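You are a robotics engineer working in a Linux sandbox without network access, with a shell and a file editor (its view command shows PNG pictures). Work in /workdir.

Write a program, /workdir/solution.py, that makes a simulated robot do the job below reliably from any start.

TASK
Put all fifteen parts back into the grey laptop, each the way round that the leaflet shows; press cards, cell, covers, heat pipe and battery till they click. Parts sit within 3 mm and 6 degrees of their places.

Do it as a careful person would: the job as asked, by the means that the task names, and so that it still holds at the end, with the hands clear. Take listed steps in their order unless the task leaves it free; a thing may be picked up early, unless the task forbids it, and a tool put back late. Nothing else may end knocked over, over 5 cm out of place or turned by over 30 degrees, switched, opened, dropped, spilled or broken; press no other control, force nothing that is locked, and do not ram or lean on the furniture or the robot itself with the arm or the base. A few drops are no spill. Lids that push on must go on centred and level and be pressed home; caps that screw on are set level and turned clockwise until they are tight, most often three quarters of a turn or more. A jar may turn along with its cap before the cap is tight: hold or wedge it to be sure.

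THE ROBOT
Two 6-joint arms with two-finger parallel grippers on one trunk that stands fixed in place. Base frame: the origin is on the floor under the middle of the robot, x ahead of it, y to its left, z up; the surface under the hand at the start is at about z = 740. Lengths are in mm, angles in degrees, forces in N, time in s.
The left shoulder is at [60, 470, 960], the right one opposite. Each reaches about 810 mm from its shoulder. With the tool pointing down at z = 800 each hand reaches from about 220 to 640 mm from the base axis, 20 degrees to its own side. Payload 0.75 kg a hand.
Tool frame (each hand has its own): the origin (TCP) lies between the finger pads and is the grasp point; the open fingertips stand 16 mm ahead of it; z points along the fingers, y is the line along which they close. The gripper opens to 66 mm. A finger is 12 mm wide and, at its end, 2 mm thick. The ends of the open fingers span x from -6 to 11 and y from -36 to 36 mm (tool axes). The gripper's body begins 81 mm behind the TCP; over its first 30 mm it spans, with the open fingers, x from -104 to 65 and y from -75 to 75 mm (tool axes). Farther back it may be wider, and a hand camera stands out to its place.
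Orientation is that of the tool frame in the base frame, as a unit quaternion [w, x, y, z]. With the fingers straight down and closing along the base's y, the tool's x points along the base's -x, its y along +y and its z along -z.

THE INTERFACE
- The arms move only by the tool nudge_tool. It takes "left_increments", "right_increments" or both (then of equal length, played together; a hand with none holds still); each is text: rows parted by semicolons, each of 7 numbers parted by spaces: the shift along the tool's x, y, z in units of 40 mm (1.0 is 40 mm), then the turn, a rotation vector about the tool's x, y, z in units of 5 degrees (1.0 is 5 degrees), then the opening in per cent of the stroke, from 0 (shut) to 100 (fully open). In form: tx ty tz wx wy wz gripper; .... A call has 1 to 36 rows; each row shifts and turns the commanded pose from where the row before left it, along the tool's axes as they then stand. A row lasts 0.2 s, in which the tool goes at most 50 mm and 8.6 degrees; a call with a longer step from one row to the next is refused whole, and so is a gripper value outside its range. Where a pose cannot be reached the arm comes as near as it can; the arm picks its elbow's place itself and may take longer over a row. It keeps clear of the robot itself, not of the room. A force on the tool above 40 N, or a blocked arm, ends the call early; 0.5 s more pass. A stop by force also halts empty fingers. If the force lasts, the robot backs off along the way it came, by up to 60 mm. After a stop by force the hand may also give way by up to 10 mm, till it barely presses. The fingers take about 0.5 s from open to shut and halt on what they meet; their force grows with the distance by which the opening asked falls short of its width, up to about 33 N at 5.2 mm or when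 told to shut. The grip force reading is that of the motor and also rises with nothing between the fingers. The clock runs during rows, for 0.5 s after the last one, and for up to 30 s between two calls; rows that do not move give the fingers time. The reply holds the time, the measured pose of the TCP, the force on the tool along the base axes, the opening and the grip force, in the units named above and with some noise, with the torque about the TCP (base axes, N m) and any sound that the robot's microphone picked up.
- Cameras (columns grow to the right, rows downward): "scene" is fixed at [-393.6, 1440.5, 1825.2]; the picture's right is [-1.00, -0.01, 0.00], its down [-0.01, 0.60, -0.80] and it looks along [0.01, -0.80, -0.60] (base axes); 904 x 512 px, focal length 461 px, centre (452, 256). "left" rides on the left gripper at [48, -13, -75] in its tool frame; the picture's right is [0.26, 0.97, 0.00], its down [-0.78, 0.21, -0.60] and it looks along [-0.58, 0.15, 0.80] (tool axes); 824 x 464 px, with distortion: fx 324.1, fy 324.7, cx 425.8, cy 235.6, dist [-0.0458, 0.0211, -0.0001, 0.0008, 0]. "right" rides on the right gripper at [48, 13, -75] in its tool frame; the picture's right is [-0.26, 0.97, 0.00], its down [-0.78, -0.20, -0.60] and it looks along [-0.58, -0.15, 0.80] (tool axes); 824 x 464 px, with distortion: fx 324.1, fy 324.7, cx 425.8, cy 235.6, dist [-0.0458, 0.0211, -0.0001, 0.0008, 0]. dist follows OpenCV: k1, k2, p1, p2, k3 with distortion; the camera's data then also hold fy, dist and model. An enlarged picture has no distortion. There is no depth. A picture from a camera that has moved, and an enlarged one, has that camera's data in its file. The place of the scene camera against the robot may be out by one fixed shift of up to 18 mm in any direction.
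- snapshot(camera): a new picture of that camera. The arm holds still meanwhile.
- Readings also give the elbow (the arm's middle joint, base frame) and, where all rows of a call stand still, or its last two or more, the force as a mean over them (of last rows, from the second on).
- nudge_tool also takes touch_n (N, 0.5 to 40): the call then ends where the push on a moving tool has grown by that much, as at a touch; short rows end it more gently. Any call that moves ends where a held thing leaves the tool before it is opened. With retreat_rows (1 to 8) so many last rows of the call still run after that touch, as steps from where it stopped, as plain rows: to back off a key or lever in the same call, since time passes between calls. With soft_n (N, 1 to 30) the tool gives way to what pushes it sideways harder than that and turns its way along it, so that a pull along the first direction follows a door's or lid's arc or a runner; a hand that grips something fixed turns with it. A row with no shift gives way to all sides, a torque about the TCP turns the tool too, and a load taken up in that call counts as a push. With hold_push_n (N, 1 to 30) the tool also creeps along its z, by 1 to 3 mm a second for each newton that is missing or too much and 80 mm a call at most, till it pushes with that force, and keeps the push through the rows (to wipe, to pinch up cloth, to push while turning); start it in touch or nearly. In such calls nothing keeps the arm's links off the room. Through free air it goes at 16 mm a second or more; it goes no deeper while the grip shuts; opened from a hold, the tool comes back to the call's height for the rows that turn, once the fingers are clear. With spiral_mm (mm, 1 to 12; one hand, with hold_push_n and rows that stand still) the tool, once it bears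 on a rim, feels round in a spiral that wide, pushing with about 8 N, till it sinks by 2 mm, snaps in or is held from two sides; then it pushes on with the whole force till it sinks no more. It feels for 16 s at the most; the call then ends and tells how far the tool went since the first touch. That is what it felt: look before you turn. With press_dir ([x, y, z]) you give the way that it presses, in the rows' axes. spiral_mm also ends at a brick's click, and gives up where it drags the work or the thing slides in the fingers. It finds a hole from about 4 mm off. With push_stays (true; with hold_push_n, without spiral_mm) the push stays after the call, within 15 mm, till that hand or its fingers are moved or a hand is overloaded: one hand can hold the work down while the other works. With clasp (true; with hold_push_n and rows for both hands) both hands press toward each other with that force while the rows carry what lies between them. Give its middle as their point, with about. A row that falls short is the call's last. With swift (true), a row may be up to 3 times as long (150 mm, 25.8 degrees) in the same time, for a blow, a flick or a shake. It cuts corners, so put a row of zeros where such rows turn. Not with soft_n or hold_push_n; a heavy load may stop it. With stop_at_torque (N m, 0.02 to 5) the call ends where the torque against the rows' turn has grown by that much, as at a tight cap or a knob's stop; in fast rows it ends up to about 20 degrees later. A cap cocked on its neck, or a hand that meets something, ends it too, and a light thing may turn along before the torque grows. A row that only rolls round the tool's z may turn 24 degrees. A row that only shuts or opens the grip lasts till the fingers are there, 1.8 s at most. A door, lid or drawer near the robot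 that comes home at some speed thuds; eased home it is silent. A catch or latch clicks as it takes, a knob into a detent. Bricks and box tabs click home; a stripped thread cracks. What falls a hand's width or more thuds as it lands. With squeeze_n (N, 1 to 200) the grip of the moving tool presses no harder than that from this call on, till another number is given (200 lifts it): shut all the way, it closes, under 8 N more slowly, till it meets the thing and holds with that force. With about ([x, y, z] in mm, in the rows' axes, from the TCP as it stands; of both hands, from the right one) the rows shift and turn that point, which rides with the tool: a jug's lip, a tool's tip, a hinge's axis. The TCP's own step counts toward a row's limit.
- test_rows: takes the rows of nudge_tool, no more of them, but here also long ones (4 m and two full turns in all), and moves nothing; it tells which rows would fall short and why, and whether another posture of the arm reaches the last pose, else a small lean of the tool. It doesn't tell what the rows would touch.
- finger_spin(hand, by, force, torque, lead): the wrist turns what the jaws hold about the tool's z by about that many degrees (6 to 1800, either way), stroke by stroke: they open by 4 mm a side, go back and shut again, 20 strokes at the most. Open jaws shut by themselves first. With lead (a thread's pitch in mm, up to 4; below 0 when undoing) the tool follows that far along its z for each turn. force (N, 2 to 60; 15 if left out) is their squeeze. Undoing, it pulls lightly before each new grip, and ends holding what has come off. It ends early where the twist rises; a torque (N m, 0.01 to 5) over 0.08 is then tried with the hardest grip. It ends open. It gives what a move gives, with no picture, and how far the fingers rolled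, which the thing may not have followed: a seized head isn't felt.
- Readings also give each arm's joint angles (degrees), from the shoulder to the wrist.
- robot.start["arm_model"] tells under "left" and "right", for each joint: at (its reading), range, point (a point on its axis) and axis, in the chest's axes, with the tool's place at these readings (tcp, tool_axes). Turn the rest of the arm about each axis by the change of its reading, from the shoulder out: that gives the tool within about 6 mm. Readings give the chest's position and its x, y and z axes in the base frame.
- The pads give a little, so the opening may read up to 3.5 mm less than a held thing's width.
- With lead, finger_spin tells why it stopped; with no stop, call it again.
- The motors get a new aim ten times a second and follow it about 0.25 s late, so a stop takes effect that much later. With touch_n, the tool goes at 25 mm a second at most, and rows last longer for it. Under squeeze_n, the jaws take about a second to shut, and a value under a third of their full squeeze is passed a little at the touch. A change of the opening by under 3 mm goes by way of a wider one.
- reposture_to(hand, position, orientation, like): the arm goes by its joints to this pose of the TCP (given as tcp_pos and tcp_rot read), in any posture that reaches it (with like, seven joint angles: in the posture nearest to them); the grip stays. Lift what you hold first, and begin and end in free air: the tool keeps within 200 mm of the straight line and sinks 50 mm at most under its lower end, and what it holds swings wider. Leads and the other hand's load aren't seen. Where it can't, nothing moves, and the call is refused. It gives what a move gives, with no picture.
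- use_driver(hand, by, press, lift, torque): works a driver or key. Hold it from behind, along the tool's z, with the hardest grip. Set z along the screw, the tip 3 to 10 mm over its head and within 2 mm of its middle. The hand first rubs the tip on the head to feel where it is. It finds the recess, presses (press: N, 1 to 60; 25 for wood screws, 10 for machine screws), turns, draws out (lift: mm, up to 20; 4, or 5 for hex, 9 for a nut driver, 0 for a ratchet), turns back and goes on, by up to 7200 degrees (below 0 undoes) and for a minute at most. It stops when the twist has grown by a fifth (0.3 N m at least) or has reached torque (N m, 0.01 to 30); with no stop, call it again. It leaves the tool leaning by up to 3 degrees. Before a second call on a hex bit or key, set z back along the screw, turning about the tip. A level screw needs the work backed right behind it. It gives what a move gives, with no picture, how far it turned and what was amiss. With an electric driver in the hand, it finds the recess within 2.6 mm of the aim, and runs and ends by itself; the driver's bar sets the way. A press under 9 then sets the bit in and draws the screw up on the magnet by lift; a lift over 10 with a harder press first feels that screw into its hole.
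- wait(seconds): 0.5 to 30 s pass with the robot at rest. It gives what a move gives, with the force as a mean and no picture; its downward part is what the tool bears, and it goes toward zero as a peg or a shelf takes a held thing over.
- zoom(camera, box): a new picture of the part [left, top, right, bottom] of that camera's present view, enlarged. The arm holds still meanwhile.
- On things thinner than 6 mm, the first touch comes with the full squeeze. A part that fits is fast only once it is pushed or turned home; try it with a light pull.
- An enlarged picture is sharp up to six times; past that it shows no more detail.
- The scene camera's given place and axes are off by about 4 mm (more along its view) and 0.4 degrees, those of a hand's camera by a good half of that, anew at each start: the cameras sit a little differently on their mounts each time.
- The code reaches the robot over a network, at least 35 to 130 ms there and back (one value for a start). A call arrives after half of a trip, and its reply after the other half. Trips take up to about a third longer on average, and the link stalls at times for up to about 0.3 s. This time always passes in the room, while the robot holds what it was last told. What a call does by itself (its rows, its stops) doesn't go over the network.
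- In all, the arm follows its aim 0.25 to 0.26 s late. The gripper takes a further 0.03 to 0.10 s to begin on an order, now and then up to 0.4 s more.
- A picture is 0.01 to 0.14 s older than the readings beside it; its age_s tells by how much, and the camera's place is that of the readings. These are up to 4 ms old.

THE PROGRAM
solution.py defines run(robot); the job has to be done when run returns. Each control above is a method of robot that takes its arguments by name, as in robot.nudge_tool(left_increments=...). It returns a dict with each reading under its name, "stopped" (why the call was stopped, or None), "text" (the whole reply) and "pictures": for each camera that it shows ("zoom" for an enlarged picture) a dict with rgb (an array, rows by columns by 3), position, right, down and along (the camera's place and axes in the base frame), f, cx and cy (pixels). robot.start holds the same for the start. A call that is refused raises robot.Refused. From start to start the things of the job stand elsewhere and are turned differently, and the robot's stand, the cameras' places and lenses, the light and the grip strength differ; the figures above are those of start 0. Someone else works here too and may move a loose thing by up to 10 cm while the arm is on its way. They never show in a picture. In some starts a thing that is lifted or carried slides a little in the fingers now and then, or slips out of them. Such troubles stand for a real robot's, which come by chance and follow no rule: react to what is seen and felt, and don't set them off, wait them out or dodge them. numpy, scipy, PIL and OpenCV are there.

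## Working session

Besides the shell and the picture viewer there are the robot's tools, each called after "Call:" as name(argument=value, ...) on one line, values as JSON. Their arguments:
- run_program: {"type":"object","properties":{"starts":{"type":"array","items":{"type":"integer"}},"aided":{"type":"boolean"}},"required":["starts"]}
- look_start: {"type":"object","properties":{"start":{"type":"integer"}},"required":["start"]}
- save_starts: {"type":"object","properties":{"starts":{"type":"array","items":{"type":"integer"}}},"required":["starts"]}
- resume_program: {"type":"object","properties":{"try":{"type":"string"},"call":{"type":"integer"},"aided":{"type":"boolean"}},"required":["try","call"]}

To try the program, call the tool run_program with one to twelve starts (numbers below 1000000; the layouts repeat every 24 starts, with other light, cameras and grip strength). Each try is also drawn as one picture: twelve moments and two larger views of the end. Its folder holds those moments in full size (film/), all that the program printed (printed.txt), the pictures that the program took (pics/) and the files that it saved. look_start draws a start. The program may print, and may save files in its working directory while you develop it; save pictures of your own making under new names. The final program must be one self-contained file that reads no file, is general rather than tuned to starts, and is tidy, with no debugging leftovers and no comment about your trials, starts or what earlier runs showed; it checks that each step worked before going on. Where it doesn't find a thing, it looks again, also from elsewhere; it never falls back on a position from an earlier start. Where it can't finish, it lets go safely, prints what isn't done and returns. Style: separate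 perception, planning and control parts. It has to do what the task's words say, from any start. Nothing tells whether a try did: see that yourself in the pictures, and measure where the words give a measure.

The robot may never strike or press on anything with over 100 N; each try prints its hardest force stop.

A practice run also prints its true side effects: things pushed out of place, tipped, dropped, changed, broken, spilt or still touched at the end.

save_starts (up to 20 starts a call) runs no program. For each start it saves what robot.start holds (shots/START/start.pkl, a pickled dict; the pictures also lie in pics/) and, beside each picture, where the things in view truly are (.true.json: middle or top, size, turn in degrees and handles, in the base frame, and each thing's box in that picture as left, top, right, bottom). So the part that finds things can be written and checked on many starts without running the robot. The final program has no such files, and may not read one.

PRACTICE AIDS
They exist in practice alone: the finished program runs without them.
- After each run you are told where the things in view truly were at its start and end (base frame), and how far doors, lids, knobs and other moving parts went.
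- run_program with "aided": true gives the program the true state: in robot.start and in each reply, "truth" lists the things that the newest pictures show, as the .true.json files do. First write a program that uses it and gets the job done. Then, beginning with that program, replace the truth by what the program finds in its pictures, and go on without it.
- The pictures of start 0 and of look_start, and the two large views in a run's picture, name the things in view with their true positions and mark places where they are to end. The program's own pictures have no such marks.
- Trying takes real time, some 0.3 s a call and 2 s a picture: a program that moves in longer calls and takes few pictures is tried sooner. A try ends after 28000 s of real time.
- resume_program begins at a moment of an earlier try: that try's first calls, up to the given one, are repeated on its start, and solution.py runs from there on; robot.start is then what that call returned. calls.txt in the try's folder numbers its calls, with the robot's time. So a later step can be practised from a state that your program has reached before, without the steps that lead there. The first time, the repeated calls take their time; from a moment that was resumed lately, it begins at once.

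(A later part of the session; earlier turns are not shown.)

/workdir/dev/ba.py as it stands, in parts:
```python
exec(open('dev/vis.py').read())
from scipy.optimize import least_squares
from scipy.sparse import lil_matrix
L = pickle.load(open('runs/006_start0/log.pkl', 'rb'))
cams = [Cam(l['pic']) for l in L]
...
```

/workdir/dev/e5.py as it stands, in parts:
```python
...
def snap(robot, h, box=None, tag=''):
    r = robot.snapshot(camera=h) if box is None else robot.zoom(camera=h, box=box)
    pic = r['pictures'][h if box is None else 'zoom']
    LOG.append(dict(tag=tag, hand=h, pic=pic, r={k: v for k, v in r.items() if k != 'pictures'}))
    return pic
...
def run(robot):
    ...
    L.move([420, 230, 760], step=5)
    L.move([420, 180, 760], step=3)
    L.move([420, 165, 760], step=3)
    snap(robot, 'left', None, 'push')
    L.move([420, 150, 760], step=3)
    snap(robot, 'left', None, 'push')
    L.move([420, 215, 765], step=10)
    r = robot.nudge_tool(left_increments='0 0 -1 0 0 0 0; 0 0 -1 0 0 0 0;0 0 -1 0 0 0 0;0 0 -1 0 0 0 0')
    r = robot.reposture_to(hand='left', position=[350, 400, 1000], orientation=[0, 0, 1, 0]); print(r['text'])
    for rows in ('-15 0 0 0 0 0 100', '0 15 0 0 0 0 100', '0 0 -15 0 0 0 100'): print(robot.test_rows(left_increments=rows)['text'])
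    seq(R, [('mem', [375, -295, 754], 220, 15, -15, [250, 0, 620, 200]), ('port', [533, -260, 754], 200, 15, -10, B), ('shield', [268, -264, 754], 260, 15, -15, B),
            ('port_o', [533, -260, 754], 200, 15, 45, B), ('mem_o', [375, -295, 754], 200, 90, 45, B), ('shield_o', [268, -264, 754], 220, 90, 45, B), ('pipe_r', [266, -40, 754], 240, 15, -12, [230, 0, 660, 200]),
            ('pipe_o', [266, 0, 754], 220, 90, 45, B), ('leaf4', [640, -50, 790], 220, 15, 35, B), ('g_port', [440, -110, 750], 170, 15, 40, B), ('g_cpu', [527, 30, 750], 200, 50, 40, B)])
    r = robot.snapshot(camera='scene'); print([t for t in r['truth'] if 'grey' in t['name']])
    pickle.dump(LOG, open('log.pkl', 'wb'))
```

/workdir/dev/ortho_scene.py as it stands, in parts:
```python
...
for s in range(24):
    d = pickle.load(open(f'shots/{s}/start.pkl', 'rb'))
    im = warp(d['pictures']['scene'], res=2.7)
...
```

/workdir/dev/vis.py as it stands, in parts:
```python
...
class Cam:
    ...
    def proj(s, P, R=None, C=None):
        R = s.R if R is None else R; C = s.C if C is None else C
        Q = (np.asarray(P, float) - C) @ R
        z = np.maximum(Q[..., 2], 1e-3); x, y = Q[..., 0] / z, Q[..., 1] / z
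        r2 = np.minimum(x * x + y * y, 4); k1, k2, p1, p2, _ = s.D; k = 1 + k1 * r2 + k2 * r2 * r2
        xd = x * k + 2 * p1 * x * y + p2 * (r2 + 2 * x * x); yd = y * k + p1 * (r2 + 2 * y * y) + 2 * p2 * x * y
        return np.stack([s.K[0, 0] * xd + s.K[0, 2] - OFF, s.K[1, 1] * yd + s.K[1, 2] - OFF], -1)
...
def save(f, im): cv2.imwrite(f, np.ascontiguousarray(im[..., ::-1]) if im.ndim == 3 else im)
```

View /tmp/m.png

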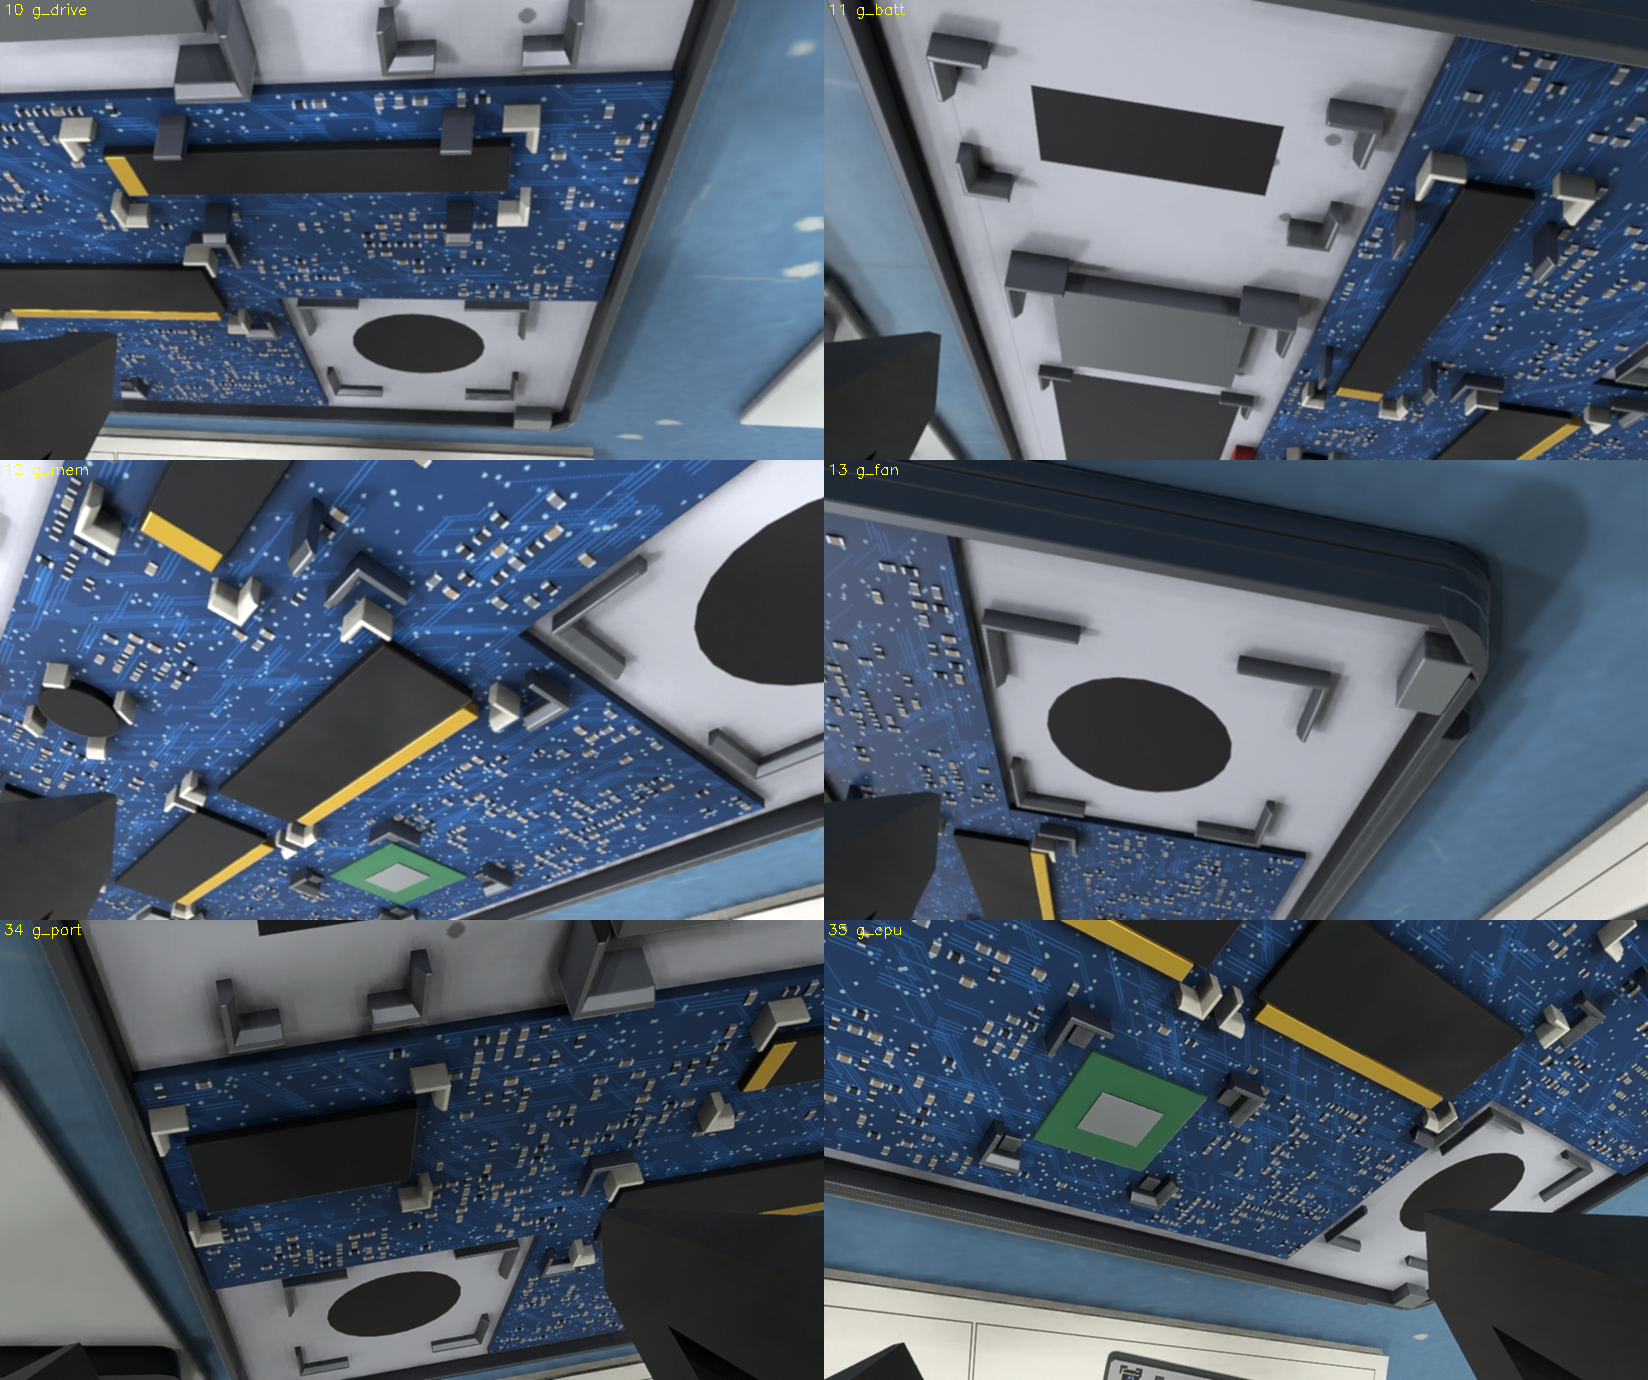

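View /tmp/m2.png

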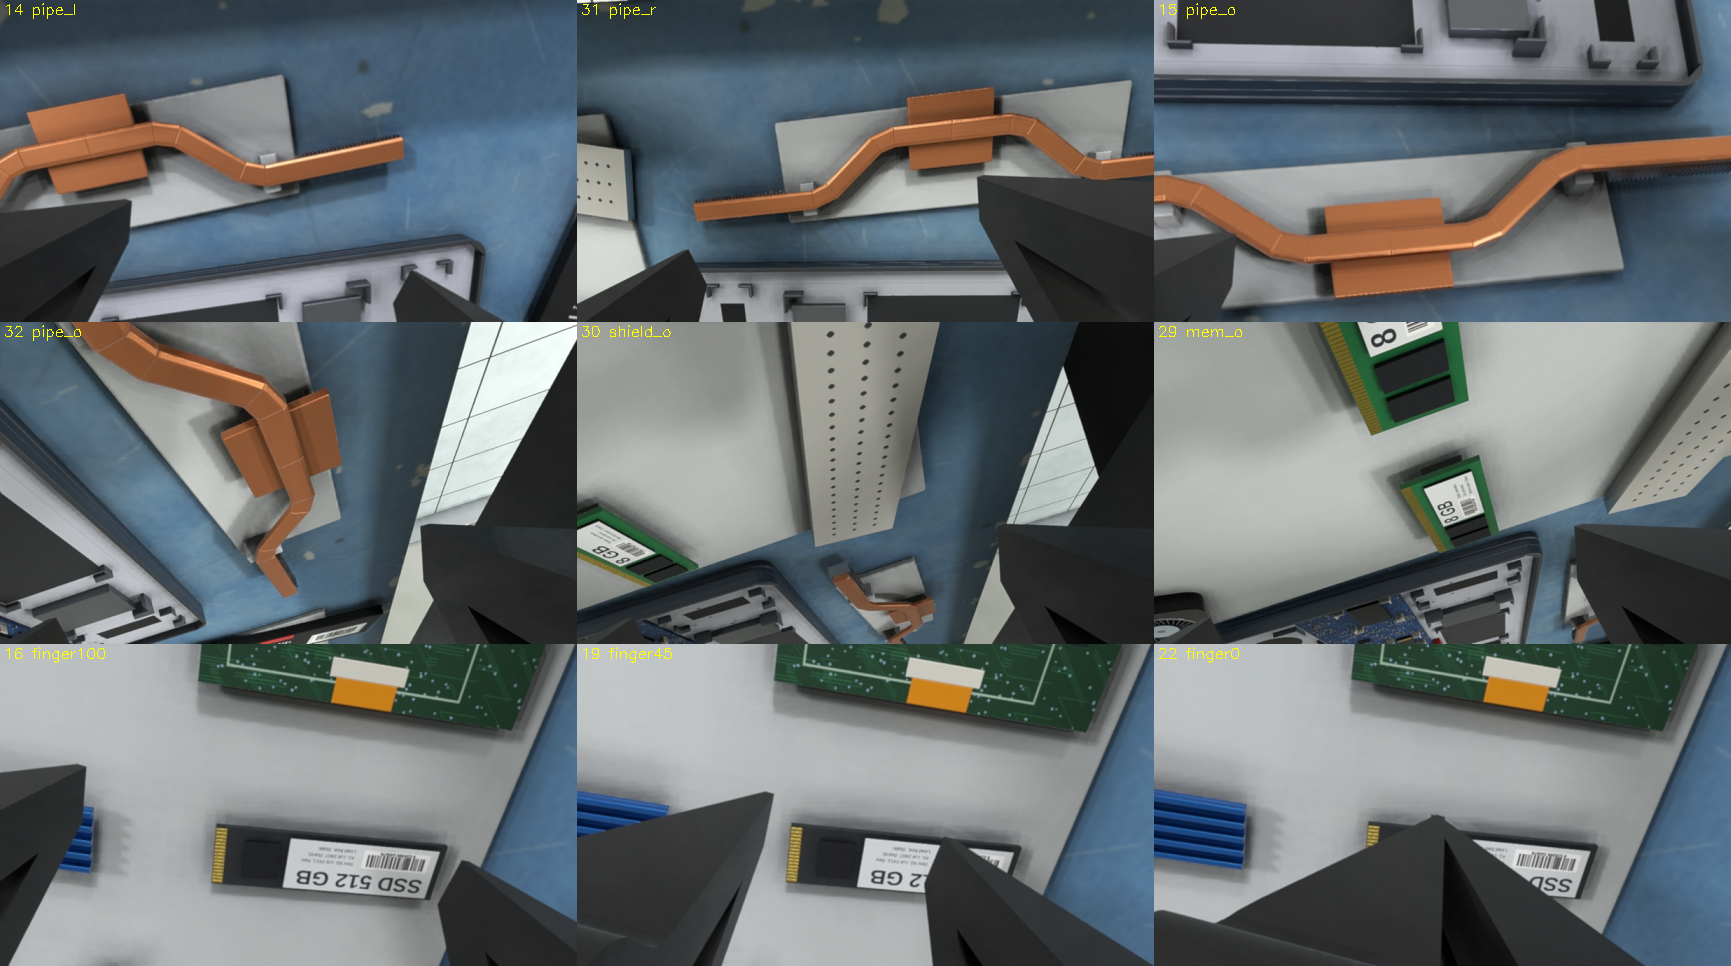

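```bash
cd /workdir; cat > /tmp/t.py <<'EOF'
exec(open('dev/vis.py').read())
rows = []
for h in ('left', 'right'):
    G = np.array([cv2.cvtColor(pickle.load(open(f'shots/{s}/start.pkl', 'rb'))['pictures'][h]['rgb'], cv2.COLOR_RGB2GRAY) for s in range(24)])
    m = (G < 70).mean(0) * 255
    rows.append(cv2.resize(m[100:260, 250:620].astype('u1'), None, fx=2.2, fy=2.2, interpolation=cv2.INTER_NEAREST))
d = pickle.load(open('shots/12/start.pkl', 'rb')); c = Cam(d['pictures']['scene'])
u, v = c.proj(np.array(d['right_tcp_pos']) + [0, 0, 90]).astype(int)
a = cv2.resize(c.rgb[v - 50:v + 50, u - 60:u + 60], None, fx=6, fy=6, interpolation=cv2.INTER_CUBIC)
d = pickle.load(open('shots/22/start.pkl', 'rb')); c = Cam(d['pictures']['scene'])
u, v = c.proj(np.array(d['left_tcp_pos']) + [0, 0, 90]).astype(int)
b = cv2.resize(c.rgb[v - 50:v + 50, u - 60:u + 60], None, fx=6, fy=6, interpolation=cv2.INTER_CUBIC)
top = np.hstack(rows)[..., None].repeat(3, -1); bot = np.zeros((600, top.shape[1], 3), 'u1'); bot[:, :720] = a; bot[:, 720:1440] = b
save('/tmp/m.png', np.vstack([top, ((bot / 255) ** 0.6 * 255).astype('u1')]))
EOF
python3 /tmp/t.py
```

```text
(no output)
```

View /tmp/m.png

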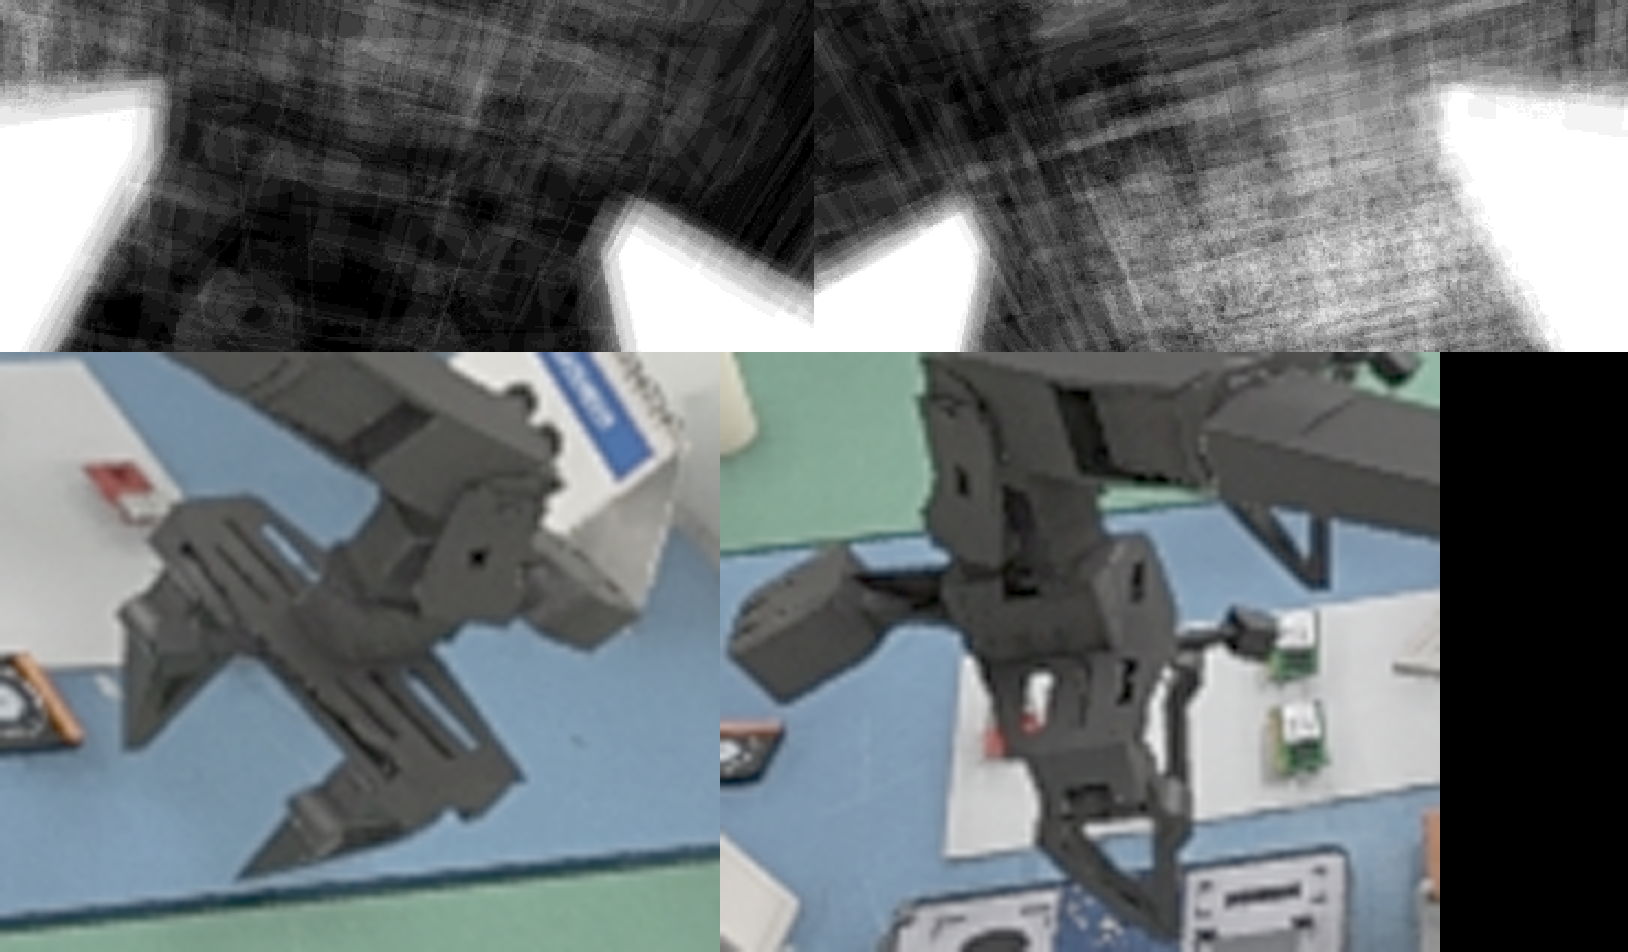

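```bash
cd /workdir; cat > /tmp/t.py <<'EOF'
exec(open('dev/vis.py').read())
L = pickle.load(open('runs/006_start0/log.pkl', 'rb'))
cams = [Cam(l['pic']) for l in L]
for c, (R, C) in zip(cams, pickle.load(open('dev/ba1.pkl', 'rb'))): c.R, c.C = R, C
# laptop frame: u right, v away, z=0 on the board; origin in the middle of the case
a = np.radians(0.37); Q = np.array([[np.sin(a), -np.cos(a), 0], [np.cos(a), np.sin(a), 0], [0, 0, 1]])
o = np.array([600 - 637 * .25, 230 - 801 * .25, 746]); s = 336 / 338.5
for c in cams: c.C = s * Q @ (c.C - o); c.R = Q @ c.R
pickle.dump([(c.R, c.C) for c in cams], open('dev/ba2.pkl', 'wb'))
def orth(c, u0, u1, v0, v1, z, res):
    V, U = np.meshgrid(np.arange(v1, v0, -res), np.arange(u0, u1, res), indexing='ij')
    uv = c.proj(np.stack([U, V, np.full_like(U, z)], -1)).astype('f4')
    return cv2.remap(c.rgb, uv[..., 0], uv[..., 1], cv2.INTER_CUBIC)
for k in range(1, len(cams), 2): print(k, cams[k].C)
O = np.array([orth(c, -180, 180, -125, 130, 0, 0.2) for c in [cams[k] for k in (1,3,5,7,19,21)]]).astype(float)
O[O.sum(-1) == 0] = np.nan
im = np.nan_to_num(np.nanmedian(O, 0) * 1.2).clip(0,255).astype('u1')
for u in range(-170, 171, 10):
    x = int((u + 180) / .2); cv2.line(im, (x, 0), (x, 12), (255, 0, 0), 1); cv2.line(im, (x, 644), (x, 656), (255, 255, 0), 1)
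    if u % 20 == 0: cv2.putText(im, str(u), (x - 15, 28), 0, 0.5, (255, 0, 0), 1)
for v in range(-120, 121, 10):
    y = int((130 - v) / .2); cv2.line(im, (0, y), (12, y), (255, 0, 0), 1); cv2.putText(im, str(v), (14, y + 5), 0, 0.45, (255, 0, 0), 1)
save('/tmp/o.png', im)
EOF
python3 /tmp/t.py 2>/dev/null
```

```text
1 [-97.83  64.24 249.97]
3 [-92.05 -38.39 236.92]
5 [ -5.88  36.08 249.89]
7 [  6.42 -39.71 232.33]
9 [-238.52   60.95  182.24]
11 [-242.57  -50.64  174.56]
13 [-107.3   -90.44  170.75]
15 [  -8.23 -200.52  199.48]
17 [-105.41 -112.79  186.82]
19 [126.71  42.26 253.38]
21 [116.67 -43.18 240.43]
23 [254.29  55.5  194.3 ]
25 [256.17 -53.01 182.59]
27 [ 115.54 -194.13  195.8 ]
```

View /tmp/o.png

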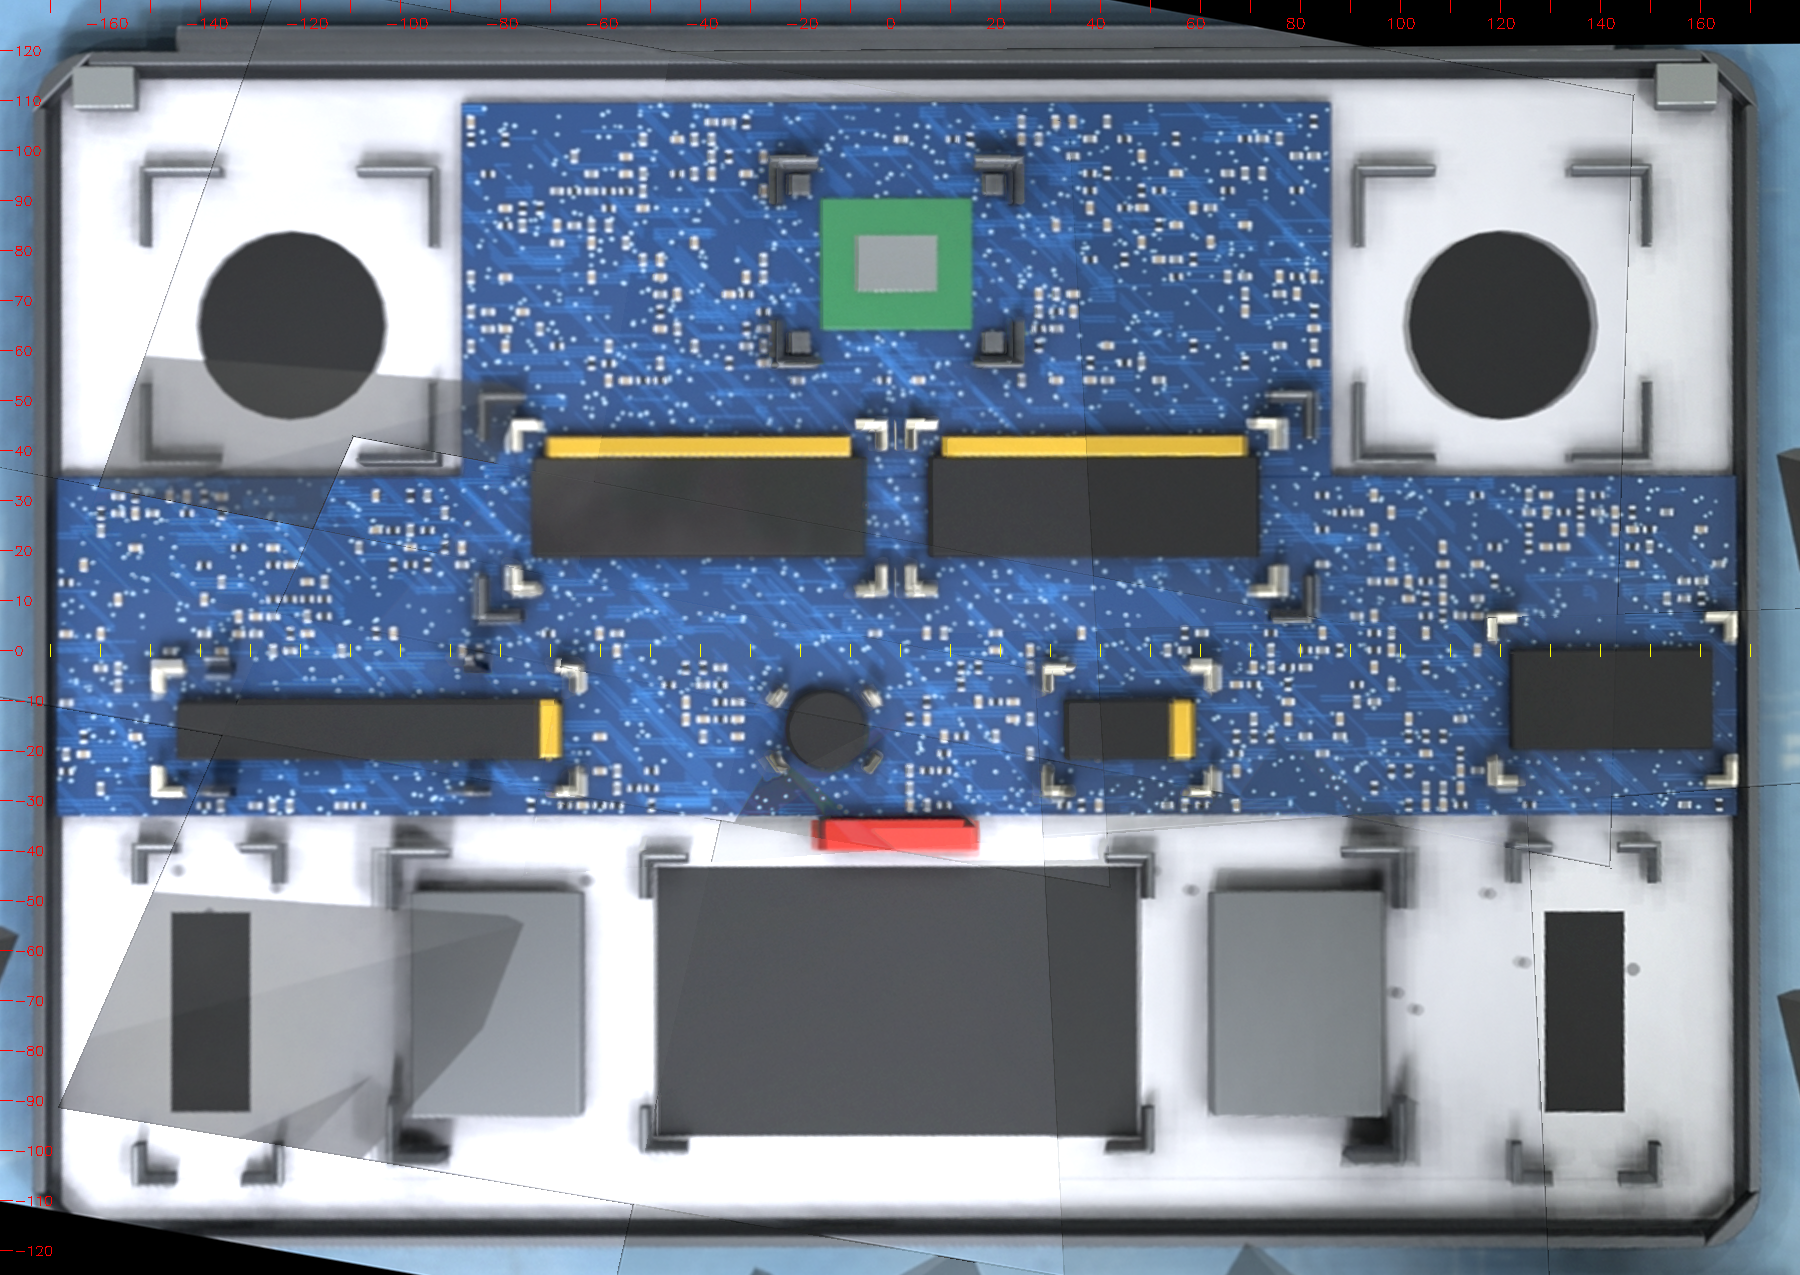

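```bash
mkdir -p /workdir/src && cd /workdir && cat > src/00_head.py <<'EOF'
"""Refit the fifteen parts of an opened laptop with a two-armed robot.

Layout: geometry, models, perception, planning, control, the job.
Lengths are in mm and angles in degrees. A pose is a 4x4 matrix; a_b maps frame b into frame a.
"""
import itertools
from dataclasses import dataclass, field

import cv2
import numpy as np
from scipy.spatial.transform import Rotation


class Trouble(Exception):
    """A step did not work out."""


# ---------------------------------------------------------------- geometry

def pose(position=(0, 0, 0), rotation=None):
    matrix = np.eye(4)
    matrix[:3, 3] = position
    if rotation is not None:
        matrix[:3, :3] = rotation
    return matrix


def shift(x=0.0, y=0.0, z=0.0):
    return pose((x, y, z))


def turn(x=0.0, y=0.0, z=0.0):
    """The pose that turns by the rotation vector (x, y, z)."""
    return pose(rotation=Rotation.from_rotvec([x, y, z], degrees=True).as_matrix())


def inv(a):
    return pose(-a[:3, :3].T @ a[:3, 3], a[:3, :3].T)


def apply(a, points):
    return np.asarray(points, float) @ a[:3, :3].T + a[:3, 3]


def rotvec(a):
    return Rotation.from_matrix(a[:3, :3]).as_rotvec(degrees=True)


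def yaw_of(a):
    return np.degrees(np.arctan2(a[1, 0] - a[0, 1], a[0, 0] + a[1, 1]))


def tilt_of(a):
    return np.degrees(np.arccos(np.clip(a[2, 2], -1, 1)))


def levelled(a):
    return shift(*a[:3, 3]) @ turn(z=yaw_of(a))


def wrap(angle, period=360.0):
    return (angle + period / 2) % period - period / 2


def norm(vector):
    return float(np.linalg.norm(vector))

EOF
cat > dev/core0.py <<'EOF'
@dataclass
class Prism:
    outline: np.ndarray
    low: float
    high: float
    colour: tuple
    traced: bool = True

    def corners(self):
        return np.vstack([np.c_[self.outline, np.full(len(self.outline), z)] for z in (self.high, self.low)])

def block(x0, x1, y0, y1, low, high, colour, traced=True):
    return Prism(np.array([[x0, y0], [x1, y0], [x1, y1], [x0, y1]], float), low, high, colour, traced)

def disc(x, y, radius, low, high, colour, traced=True):
    angles = np.linspace(0, 2 * np.pi, 20, endpoint=False)
    return Prism(np.c_[x + radius * np.cos(angles), y + radius * np.sin(angles)], low, high, colour, traced)

class View:
    def __init__(self, picture):
        f = picture['f']
        self.matrix = np.array([[f, 0, picture['cx'] - 0.5], [0, picture.get('fy', f), picture['cy'] - 0.5], [0, 0, 1]])
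        self.image = np.asarray(picture['rgb'], np.float32)
        self.size = self.image.shape[1::-1]
        if 'dist' in picture:
            maps = cv2.initUndistortRectifyMap(self.matrix, np.asarray(picture['dist'], float), None, self.matrix, self.size, cv2.CV_32FC1)
            self.image = cv2.remap(self.image, *maps, cv2.INTER_CUBIC)
        axes = np.array([picture['right'], picture['down'], picture['along']]).T
        self.read = pose(picture['position'], Rotation.from_matrix(axes).as_matrix())
        self.hidden = np.zeros(self.image.shape[:2], np.uint8)
    def project(self, camera_thing, points):
        rays = apply(camera_thing, points) @ self.matrix.T
        return rays[..., :2] / np.maximum(rays[..., 2:], 5.0)
    def sample(self, pixels, image=None, interp=cv2.INTER_LINEAR, border=0):
        return cv2.remap(self.image if image is None else image, np.ascontiguousarray(pixels, np.float32), None, interp, borderValue=border)
    def ortho(self, T, u0, u1, v0, v1, z, res):
        V, U = np.meshgrid(np.arange(v1, v0, -res), np.arange(u0, u1, res), indexing='ij')
        return self.sample(self.project(T, np.stack([U, V, np.full_like(U, z)], -1)), interp=cv2.INTER_CUBIC)

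def paint(image, pixels, value):
    hull = cv2.convexHull((np.clip(pixels, -4000, 4000) * 16).astype(np.int32))
    cv2.fillConvexPoly(image, hull, value, shift=4)

def edge_samples(view, prisms, T, spacing):
    eye = inv(T)[:3, 3]
    labels = np.full(view.hidden.shape, -1, np.int16)
    for k in np.argsort([p.high for p in prisms], kind='stable'):
        paint(labels, view.project(T, prisms[k].corners()), int(k))
    labels[view.hidden > 0] = -2
    pts, tan, own, meta = [], [], [], []
    for k, p in enumerate(prisms):
        if not p.traced: continue
        for s, (a, b) in enumerate(zip(p.outline, np.roll(p.outline, -1, 0))):
            d = b - a; n = max(1, int(norm(d) / spacing)); t = (np.arange(n) + 0.5) / n
            facing = (eye[:2] - a) @ [d[1], -d[0]] > 0
            pts.append(np.c_[a + t[:, None] * d, np.full(n, p.low if facing else p.high)])
            tan.append(np.tile([*d / norm(d), 0], (n, 1))); own += [k] * n; meta += [(s, x, facing) for x in t]
    pts, tan, own, meta = np.vstack(pts), np.vstack(tan), np.array(own), np.array(meta)
    px = view.project(T, pts); along = view.project(T, pts + 0.1 * tan) - px
    nrm = np.c_[-along[:, 1], along[:, 0]] / np.linalg.norm(along, axis=1, keepdims=True).clip(1e-9)
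    at = lambda d: view.sample((px + d * nrm)[:, None], labels, cv2.INTER_NEAREST, -2)[:, 0]
    ok = (at(-2) == own) & (at(2) != own) & (at(2) != -2) & (at(4) != -2)
    return pts[ok], px[ok], nrm[ok], own[ok], at(2)[ok], meta[ok]

def find_edges(view, prisms, px, nrm, own, out, reach):
    steps = np.arange(-reach - 1.5, reach + 1.6, 0.5)
    tan = nrm[:, ::-1] * [1, -1]
    prof = sum(view.sample(px[:, None] + steps[None, :, None] * nrm[:, None] + s * tan[:, None]) for s in (-1, 0, 1)) / 3
    col = np.array([p.colour for p in prisms], float)
    e = np.where((out >= 0)[:, None], col[own] - col[out], prof[:, 0] - prof[:, -1])
    e /= np.linalg.norm(e, axis=1, keepdims=True).clip(1e-6)
    sc = np.einsum('nsc,nc->ns', prof[:, :-4] - prof[:, 4:], e)
    k = sc[:, 1:-1].argmax(1) + 1; i = np.arange(len(k))
    a, b, c = sc[i, k - 1], sc[i, k], sc[i, k + 1]
    off = steps[k + 2] + 0.25 * (a - c) / np.minimum(a - 2 * b + c, -1e-6)
    good = (b >= a) & (b >= c) & (b > 8)
    return off, good, b
def save(f, im): cv2.imwrite(f, np.ascontiguousarray(np.clip(im, 0, 255).astype('u1')[..., ::-1]))
def overlay(view, prisms, T, scale=1, box=None, gain=1):
    im = cv2.resize(np.clip(view.image * gain, 0, 255).astype('u1'), None, fx=scale, fy=scale, interpolation=cv2.INTER_CUBIC)
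    _, px, *_ = edge_samples(view, prisms, T, 1.0)
    for p in (px + 0.5) * scale - 0.5: cv2.circle(im, tuple((p * 16).astype(int)), 10, (255, 0, 255), -1, cv2.LINE_AA, 4)
    return im
import pickle, sys, json, time
np.set_printoptions(suppress=True, precision=2, linewidth=220)
EOF
cat > dev/fitlap.py <<'EOF'
exec(open('src/00_head.py').read()); exec(open('dev/core0.py').read())
from scipy.optimize import least_squares
L = pickle.load(open('runs/006_start0/log.pkl', 'rb'))
views = [View(l['pic']) for l in L][1::2]
Ts = [inv(shift(0.9, 0, 0) @ pose(C, R)) for R, C in pickle.load(open('dev/ba2.pkl', 'rb'))][1::2]
WH, BL, BK, GO, GR, GY, RD = (200, 200, 210), (45, 75, 135), (45, 45, 47), (220, 175, 55), (55, 140, 85), (115, 120, 125), (220, 55, 50)
P = dict(floor=[-166, 166, -112, 114, -3], pcb=[-167, 167, -33, 34.5, 0], pcb2=[-86.5, 86.5, 34, 109.5, 0], fanL=[-121, 65, 19, -2.9], fanR=[121, 65, 19, -2.9],
  spkL=[-145, -129, -92, -52, -2.9], spkR=[129, 145, -92, -52, -2.9], touch=[-48, 48, -97, -43, 0], restL=[-97, -63, -93, -48, 4], restR=[63, 97, -93, -48, 4], red=[-15, 15, -40, -34, 8],
  memL=[-72.5, -6.5, 19, 39, 3], memR=[6.5, 72.5, 19, 39, 3], goldL=[-70, -9, 39, 43, 3.01], goldR=[9, 70, 39, 43, 3.01], cpu=[-15, 15, 64, 90, 1], die=[-8, 8, 71.5, 82.5, 2],
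  drive=[-143, -67, -22, -10, 3], goldD=[-71, -67.5, -22, -10, 3.01], wifi=[34, 60, -22, -10, 3], goldW=[55, 59.5, -22, -10, 3.01], cell=[-14, -16, 7.5, 3], port=[123, 163, -20, 0, 3])
C = dict(floor=WH, pcb=BL, pcb2=BL, restL=GY, restR=GY, red=RD, cpu=GR, die=(160, 162, 168), touch=(65, 65, 68))
def mk(k, p):
    col = GO if 'gold' in k else C.get(k, BK)
    low = P['floor'][4] if k in ('pcb', 'pcb2', 'touch', 'restL', 'restR', 'red') else p[-1] if k[:3] in ('fan', 'spk', 'flo') or k in ('goldD', 'goldW') else P['cpu'][4] if k == 'die' else 0
    return block(*p[:4], low, p[4], col, k != 'floor') if len(p) == 5 else disc(*p[:3], low, p[3], col)
for reach in (8, 6, 4, 3, 2, 2):
    prisms = [mk(k, p) for k, p in P.items()]; data = []
    for v, T in zip(views, Ts):
        pts, px, nrm, own, out, meta = edge_samples(v, prisms, T, 1.0)
        off, good, b = find_edges(v, prisms, px, nrm, own, out, reach); good &= b > 15
        data.append((px[good] + off[good, None] * nrm[good], nrm[good], own[good], meta[good]))
    for n, k in enumerate(P):
        if k == 'floor': continue
        p0 = np.array(P[k], float)
        def res(p):
            pr = mk(k, p); o = []
            for v, T, (tp, nrm, own, meta) in zip(views, Ts, data):
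                m = own == n; s = meta[m, 0].astype(int); t = meta[m, 1:2]
                q = np.c_[pr.outline[s] * (1 - t) + np.roll(pr.outline, -1, 0)[s] * t, np.where(meta[m, 2], pr.low, pr.high)]
                o.append(((v.project(T, q) - tp[m]) * nrm[m]).sum(1))
            return np.r_[np.concatenate(o), (p - p0) * 0.3]
        s = least_squares(res, p0, loss='cauchy', f_scale=reach / 6); P[k] = list(s.x)
        if reach == 2: print(k, s.x, len(s.fun), np.median(abs(s.fun)).round(2)) if 'last' in dir() else None
    if reach == 2: last = 1
    P['floor'][4] = np.mean([P[k][-1] for k in ('fanL', 'fanR', 'spkL', 'spkR')]) - 0.2
    P['pcb'][4] = P['pcb2'][4] = 0
pickle.dump(P, open('dev/lapfit.pkl', 'wb'))
EOF
time python3 dev/fitlap.py
```

```text
pcb [-167.87  168.14  -32.89   34.83   -0.37] 3200 0.36
pcb2 [-86.79  86.86 316.39 111.45   0.  ] 5 0.0
fanL [-121.4    65.08   19.12   -2.41] 532 0.21
fanR [121.54  65.37  19.17  -2.59] 553 0.22
spkL [-145.42 -129.48  -92.77  -52.5    -2.25] 360 0.11
spkR [129.83 145.89 -92.74 -52.29  -2.37] 341 0.11
touch [-48.22  48.51 -97.68 -43.25  -2.24] 1835 0.2
restL [-96.46 -62.73 -92.44 -46.03   2.89] 603 0.42
restR [ 63.09  97.05 -92.26 -46.95   2.62] 694 0.34
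red [-14.88  15.09 -39.9  -34.02   3.57] 392 0.24
memL [-72.48  -6.41  18.69  38.72   2.13] 1500 0.23
memR [ 6.42 72.61 18.75 38.83  1.87] 990 0.2
goldL [-69.74  -8.87  38.7   43.65   0.3 ] 798 0.29
goldR [ 9.31 69.91 38.93 43.66  2.69] 643 0.2
cpu [-15.57  15.46  63.11  91.38  -0.83] 308 0.36
die [-8.1   8.17 71.78 82.87  1.42] 298 0.12
drive [-143.42  -66.75  -21.93   -8.45    1.87] 1022 0.34
goldD [-71.32 -67.   -21.62 -10.18   2.24] 250 0.13
wifi [ 33.58  59.73 -21.69  -8.33   1.83] 548 0.3
goldW [ 55.13  59.45 -21.48 -10.08   2.07] 245 0.16
cell [-14.06 -15.72   8.19   1.93] 325 0.25
port [122.55 163.12 -19.75   0.66   1.34] 610 0.23
real	0m9.413s
user	0m9.196s
sys	0m0.593s
```

```bash
cd /workdir; cat >> dev/core0.py <<'EOF'
def bandpass(gray, valid, lo=0.8, hi=4.0):
    w = valid.astype('f4'); g = np.log(gray + 20) * w
    blur = lambda s: cv2.GaussianBlur(g, (0, 0), s) / np.maximum(cv2.GaussianBlur(w, (0, 0), s), 1e-3)
    return (blur(lo) - blur(hi)) * w
def fit_pose(view, T, pts, target, dirs, scale, iters=8):
    for _ in range(iters):
        r = ((view.project(T, pts) - target) * dirs).sum(1)
        steps = [T @ shift(*e[:3] * 0.01) @ turn(*e[3:] * 0.01) for e in np.eye(6)]
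        J = np.array([(((view.project(S, pts) - target) * dirs).sum(1) - r) * 100 for S in steps]).T
        w = 1 / (1 + (r / scale) ** 2) ** 2
        d = -np.linalg.solve(J.T @ (J * w[:, None]) + 1e-3 * np.eye(6), J.T @ (w * r))
        T = T @ shift(*d[:3]) @ turn(*d[3:])
    return T, r
MAPBOX = (-170, 170, -35, 112)
def texloc(view, T, M, res, sched=((30, 40), (6, 24), (2, 16), (1, 14))):
    for rad, tile in sched:
        u0, u1, v0, v1 = MAPBOX; R = int(rad / res); t = int(tile / res)
        o = view.ortho(T, u0 - R * res, u1 + R * res, v0 - R * res, v1 + R * res, 0, res).mean(-1).clip(0)
        o = bandpass(o, cv2.erode((o > 0).astype('u1'), np.ones((5, 5))))
        P, Q = [], []
        for y in range(0, M.shape[0] - t, t // 2):
            for x in range(0, M.shape[1] - t, t // 2):
                m = M[y:y + t, x:x + t]
                if (m != 0).mean() < 0.6: continue
                c = cv2.matchTemplate(o[y:y + t + 2 * R, x:x + t + 2 * R], m, cv2.TM_CCORR_NORMED)
                _, s, _, (i, j) = cv2.minMaxLoc(c)
                if s < (0.25 if rad > 10 else 0.45) or not (0 < i < c.shape[1] - 1 and 0 < j < c.shape[0] - 1): continue
                sub = lambda a, b, d: 0.5 * (a - d) / min(a - 2 * b + d, -1e-6)
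                p = np.array([u0 + (x + t / 2 - .5) * res, v1 - (y + t / 2 - .5) * res, 0])
                P.append(p); Q.append(p + [(i - R + sub(*c[j, i - 1:i + 2])) * res, -(j - R + sub(*c[j - 1:j + 2, i])) * res, 0])
        P, Q = np.array(P), np.array(Q)
        if rad > 3:
            A, inl = cv2.estimateAffine2D(P[:, :2].copy(), Q[:, :2].copy(), ransacReprojThreshold=rad / 10); inl = inl.ravel() > 0; P, Q = P[inl], Q[inl]
        tgt = view.project(T, Q)
        for sc in (30, 5, 1) if rad > 3 else (2, 0.7):
            T, r = fit_pose(view, T, np.repeat(P, 2, 0), np.repeat(tgt, 2, 0), np.tile(np.eye(2), (len(P), 1)), sc)
    return T, len(P), np.median(abs(r))
EOF
cat > dev/mkmap.py <<'EOF'
exec(open('src/00_head.py').read()); exec(open('dev/core0.py').read())
L = pickle.load(open('runs/006_start0/log.pkl', 'rb'))
views = [View(l['pic']) for l in L]
Ts = [inv(pose((C + [0.9, 0.1, 0]) / 1.005, R)) for R, C in pickle.load(open('dev/ba2.pkl', 'rb'))]
pickle.dump(Ts, open('dev/T006.pkl', 'wb'))
res = 0.3
O = np.array([views[k].ortho(Ts[k], *MAPBOX, 0, res) for k in (1,3,5,7,19,21,13,17)]); O[O.sum(-1) == 0] = np.nan
im = np.nan_to_num(np.nanmedian(O, 0))
blue = cv2.GaussianBlur(((im[..., 2] - im[..., 0]) > 35).astype('f4'), (0, 0), 5) > 0.6
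M = bandpass(im.mean(-1).clip(0), cv2.erode(blue.astype('u1'), np.ones((7, 7))))
pickle.dump(M, open('dev/map.pkl', 'wb'))
CAM = {'left': pose([47.6, -13, -75], np.array([[0.257, 0.966, 0], [-0.775, 0.206, -0.598], [-0.578, 0.153, 0.802]]).T), 'right': pose([47.6, 12.6, -74.8], np.array([[-0.257, 0.966, 0], [-0.775, -0.206, -0.598], [-0.578, -0.153, 0.802]]).T)}
W = shift(445.5, 30, 750) @ turn(z=-90)
for k in range(0, 28, 2):
    h = L[k]['hand']; true = W @ inv(Ts[k]) @ inv(CAM[h]); read = views[k].read @ inv(CAM[h])
    print(h, 'tcp err', true[:3, 3] - read[:3, 3], 'rot world', rotvec(true @ inv(read)), 'rot tool', rotvec(inv(read) @ true), L[k]['r'][h + '_joint angles'])
L = pickle.load(open('runs/008_start0/log.pkl', 'rb')); out = {}
for k, l in enumerate(L):
    if l['tag'].startswith('g_'):
        v = View(l['pic']); h = l['hand']; W = shift(445.5, 30, 750) @ turn(z=-90) if k < 20 else shift(450.5, 1, 750) @ turn(z=-91)
        tool = v.read @ inv(CAM[h]); tool = pose(tool[:3, 3], turn(*{'left': (3.7, -1, -4.5), 'right': (0.6, 2.5, -2)}[h])[:3, :3] @ tool[:3, :3])
        T, n, e = texloc(v, inv(tool @ CAM[h]) @ W, M, res); out[k] = T; print(l['tag'], n, e)
pickle.dump(out, open('dev/T008.pkl', 'wb'))
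EOF
time python3 dev/mkmap.py 2>&1 | grep -v Warn
```

```text
Traceback (most recent call last):
  File "/workdir/dev/mkmap.py", line 16, in <module>
    print(h, 'tcp err', true[:3, 3] - read[:3, 3], 'rot world', rotvec(true @ inv(read)), 'rot tool', rotvec(inv(read) @ true), L[k]['r'][h + '_joint angles'])
                                                                                                                                ~~~~~~~~~^^^^^^^^^^^^^^^^^^^^^
KeyError: 'left_joint angles'
real	0m3.250s
user	0m1.777s
sys	0m1.933s
```

```bash
cd /workdir; sed -i "s/, L\[k\]\['r'\]\[h + '_joint angles'\])/, read[:3,3])/" dev/mkmap.py;  python3 dev/mkmap.py 2>&1 | grep -v Warn; python3 -c "
import pickle; L=pickle.load(open('runs/006_start0/log.pkl','rb')); print(L[0]['r'].keys())"
```

```text
left tcp err [ 7.03  5.21 -2.08] rot world [ 4.06 -0.45 -5.  ] rot tool [ 2.58 -0.89  5.86] [473.79 127.13 915.92]
left tcp err [ 9.44  5.98 -1.15] rot world [ 3.81 -0.31 -5.37] rot tool [ 2.3  -0.86  6.11] [368.46 122.31 902.61]
left tcp err [ 8.43  4.11 -0.9 ] rot world [ 4.34 -1.13 -4.48] rot tool [ 2.46 -0.38  5.83] [455.31  33.11 911.38]
left tcp err [ 9.4   5.18 -0.43] rot world [ 3.7  -0.86 -4.92] rot tool [ 2.46 -0.3   5.7 ] [368.56  24.88 896.7 ]
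left tcp err [-1.9   4.37 -7.8 ] rot world [ 2.65 -0.48 -6.04] rot tool [2.05 2.67 5.7 ] [513.15 189.25 886.82]
left tcp err [-3.6   4.83 -6.86] rot world [ 2.14 -0.64 -6.53] rot tool [2.03 2.27 6.2 ] [403.52 192.66 878.24]
left tcp err [-0.12  0.97 -6.31] rot world [ 4.12 -1.56 -5.53] rot tool [-0.78  1.78  6.8 ] [416.98  85.84 882.55]
left tcp err [6.44 2.33 0.34] rot world [ 3.78 -1.25 -4.8 ] rot tool [-1.85 -1.3   5.81] [312.74  46.03 897.01]
left tcp err [ 4.76  2.67 -2.06] rot world [ 4.11 -0.54 -5.13] rot tool [-2.19 -0.68  6.19] [399.88 143.11 884.94]
right tcp err [ 1.43 -5.12 -1.86] rot world [ 0.58  2.13 -2.94] rot tool [ 0.17 -1.79  3.21] [461.12 -83.74 918.25]
right tcp err [ 2.74 -5.65  0.04] rot world [ 0.22  2.66 -3.1 ] rot tool [ 0.31 -2.44  3.27] [366.81 -77.06 905.86]
right tcp err [2.21 1.46 1.11] rot world [ 0.72  2.95 -1.8 ] rot tool [-1.89 -0.72  2.89] [ 510.65 -150.03  895.25]
right tcp err [1.73 1.73 1.87] rot world [ 0.7   3.05 -2.03] rot tool [-1.92 -0.74  3.11] [ 403.19 -152.62  881.84]
right tcp err [ 8.35 -5.35  1.34] rot world [ 0.51  1.43 -3.4 ] rot tool [0.63 1.49 3.36] [311.59 -97.4  886.93]
g_drive 170 0.22843346539566056
g_batt 62 0.15698480325789888
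g_mem 188 0.3037762433733491
g_fan 73 0.13145031075518432
Traceback (most recent call last):
  File "/workdir/dev/mkmap.py", line 22, in <module>
    T, n, e = texloc(v, inv(tool @ CAM[h]) @ W, M, res); out[k] = T; print(l['tag'], n, e)
              ~~~~~~^^^^^^^^^^^^^^^^^^^^^^^^^^^^^^^^^^^
  File "<string>", line 118, in texloc
IndexError: too many indices for array: array is 1-dimensional, but 2 were indexed
dict_keys(['stopped', 'text', 'taken', 'truth'])
```

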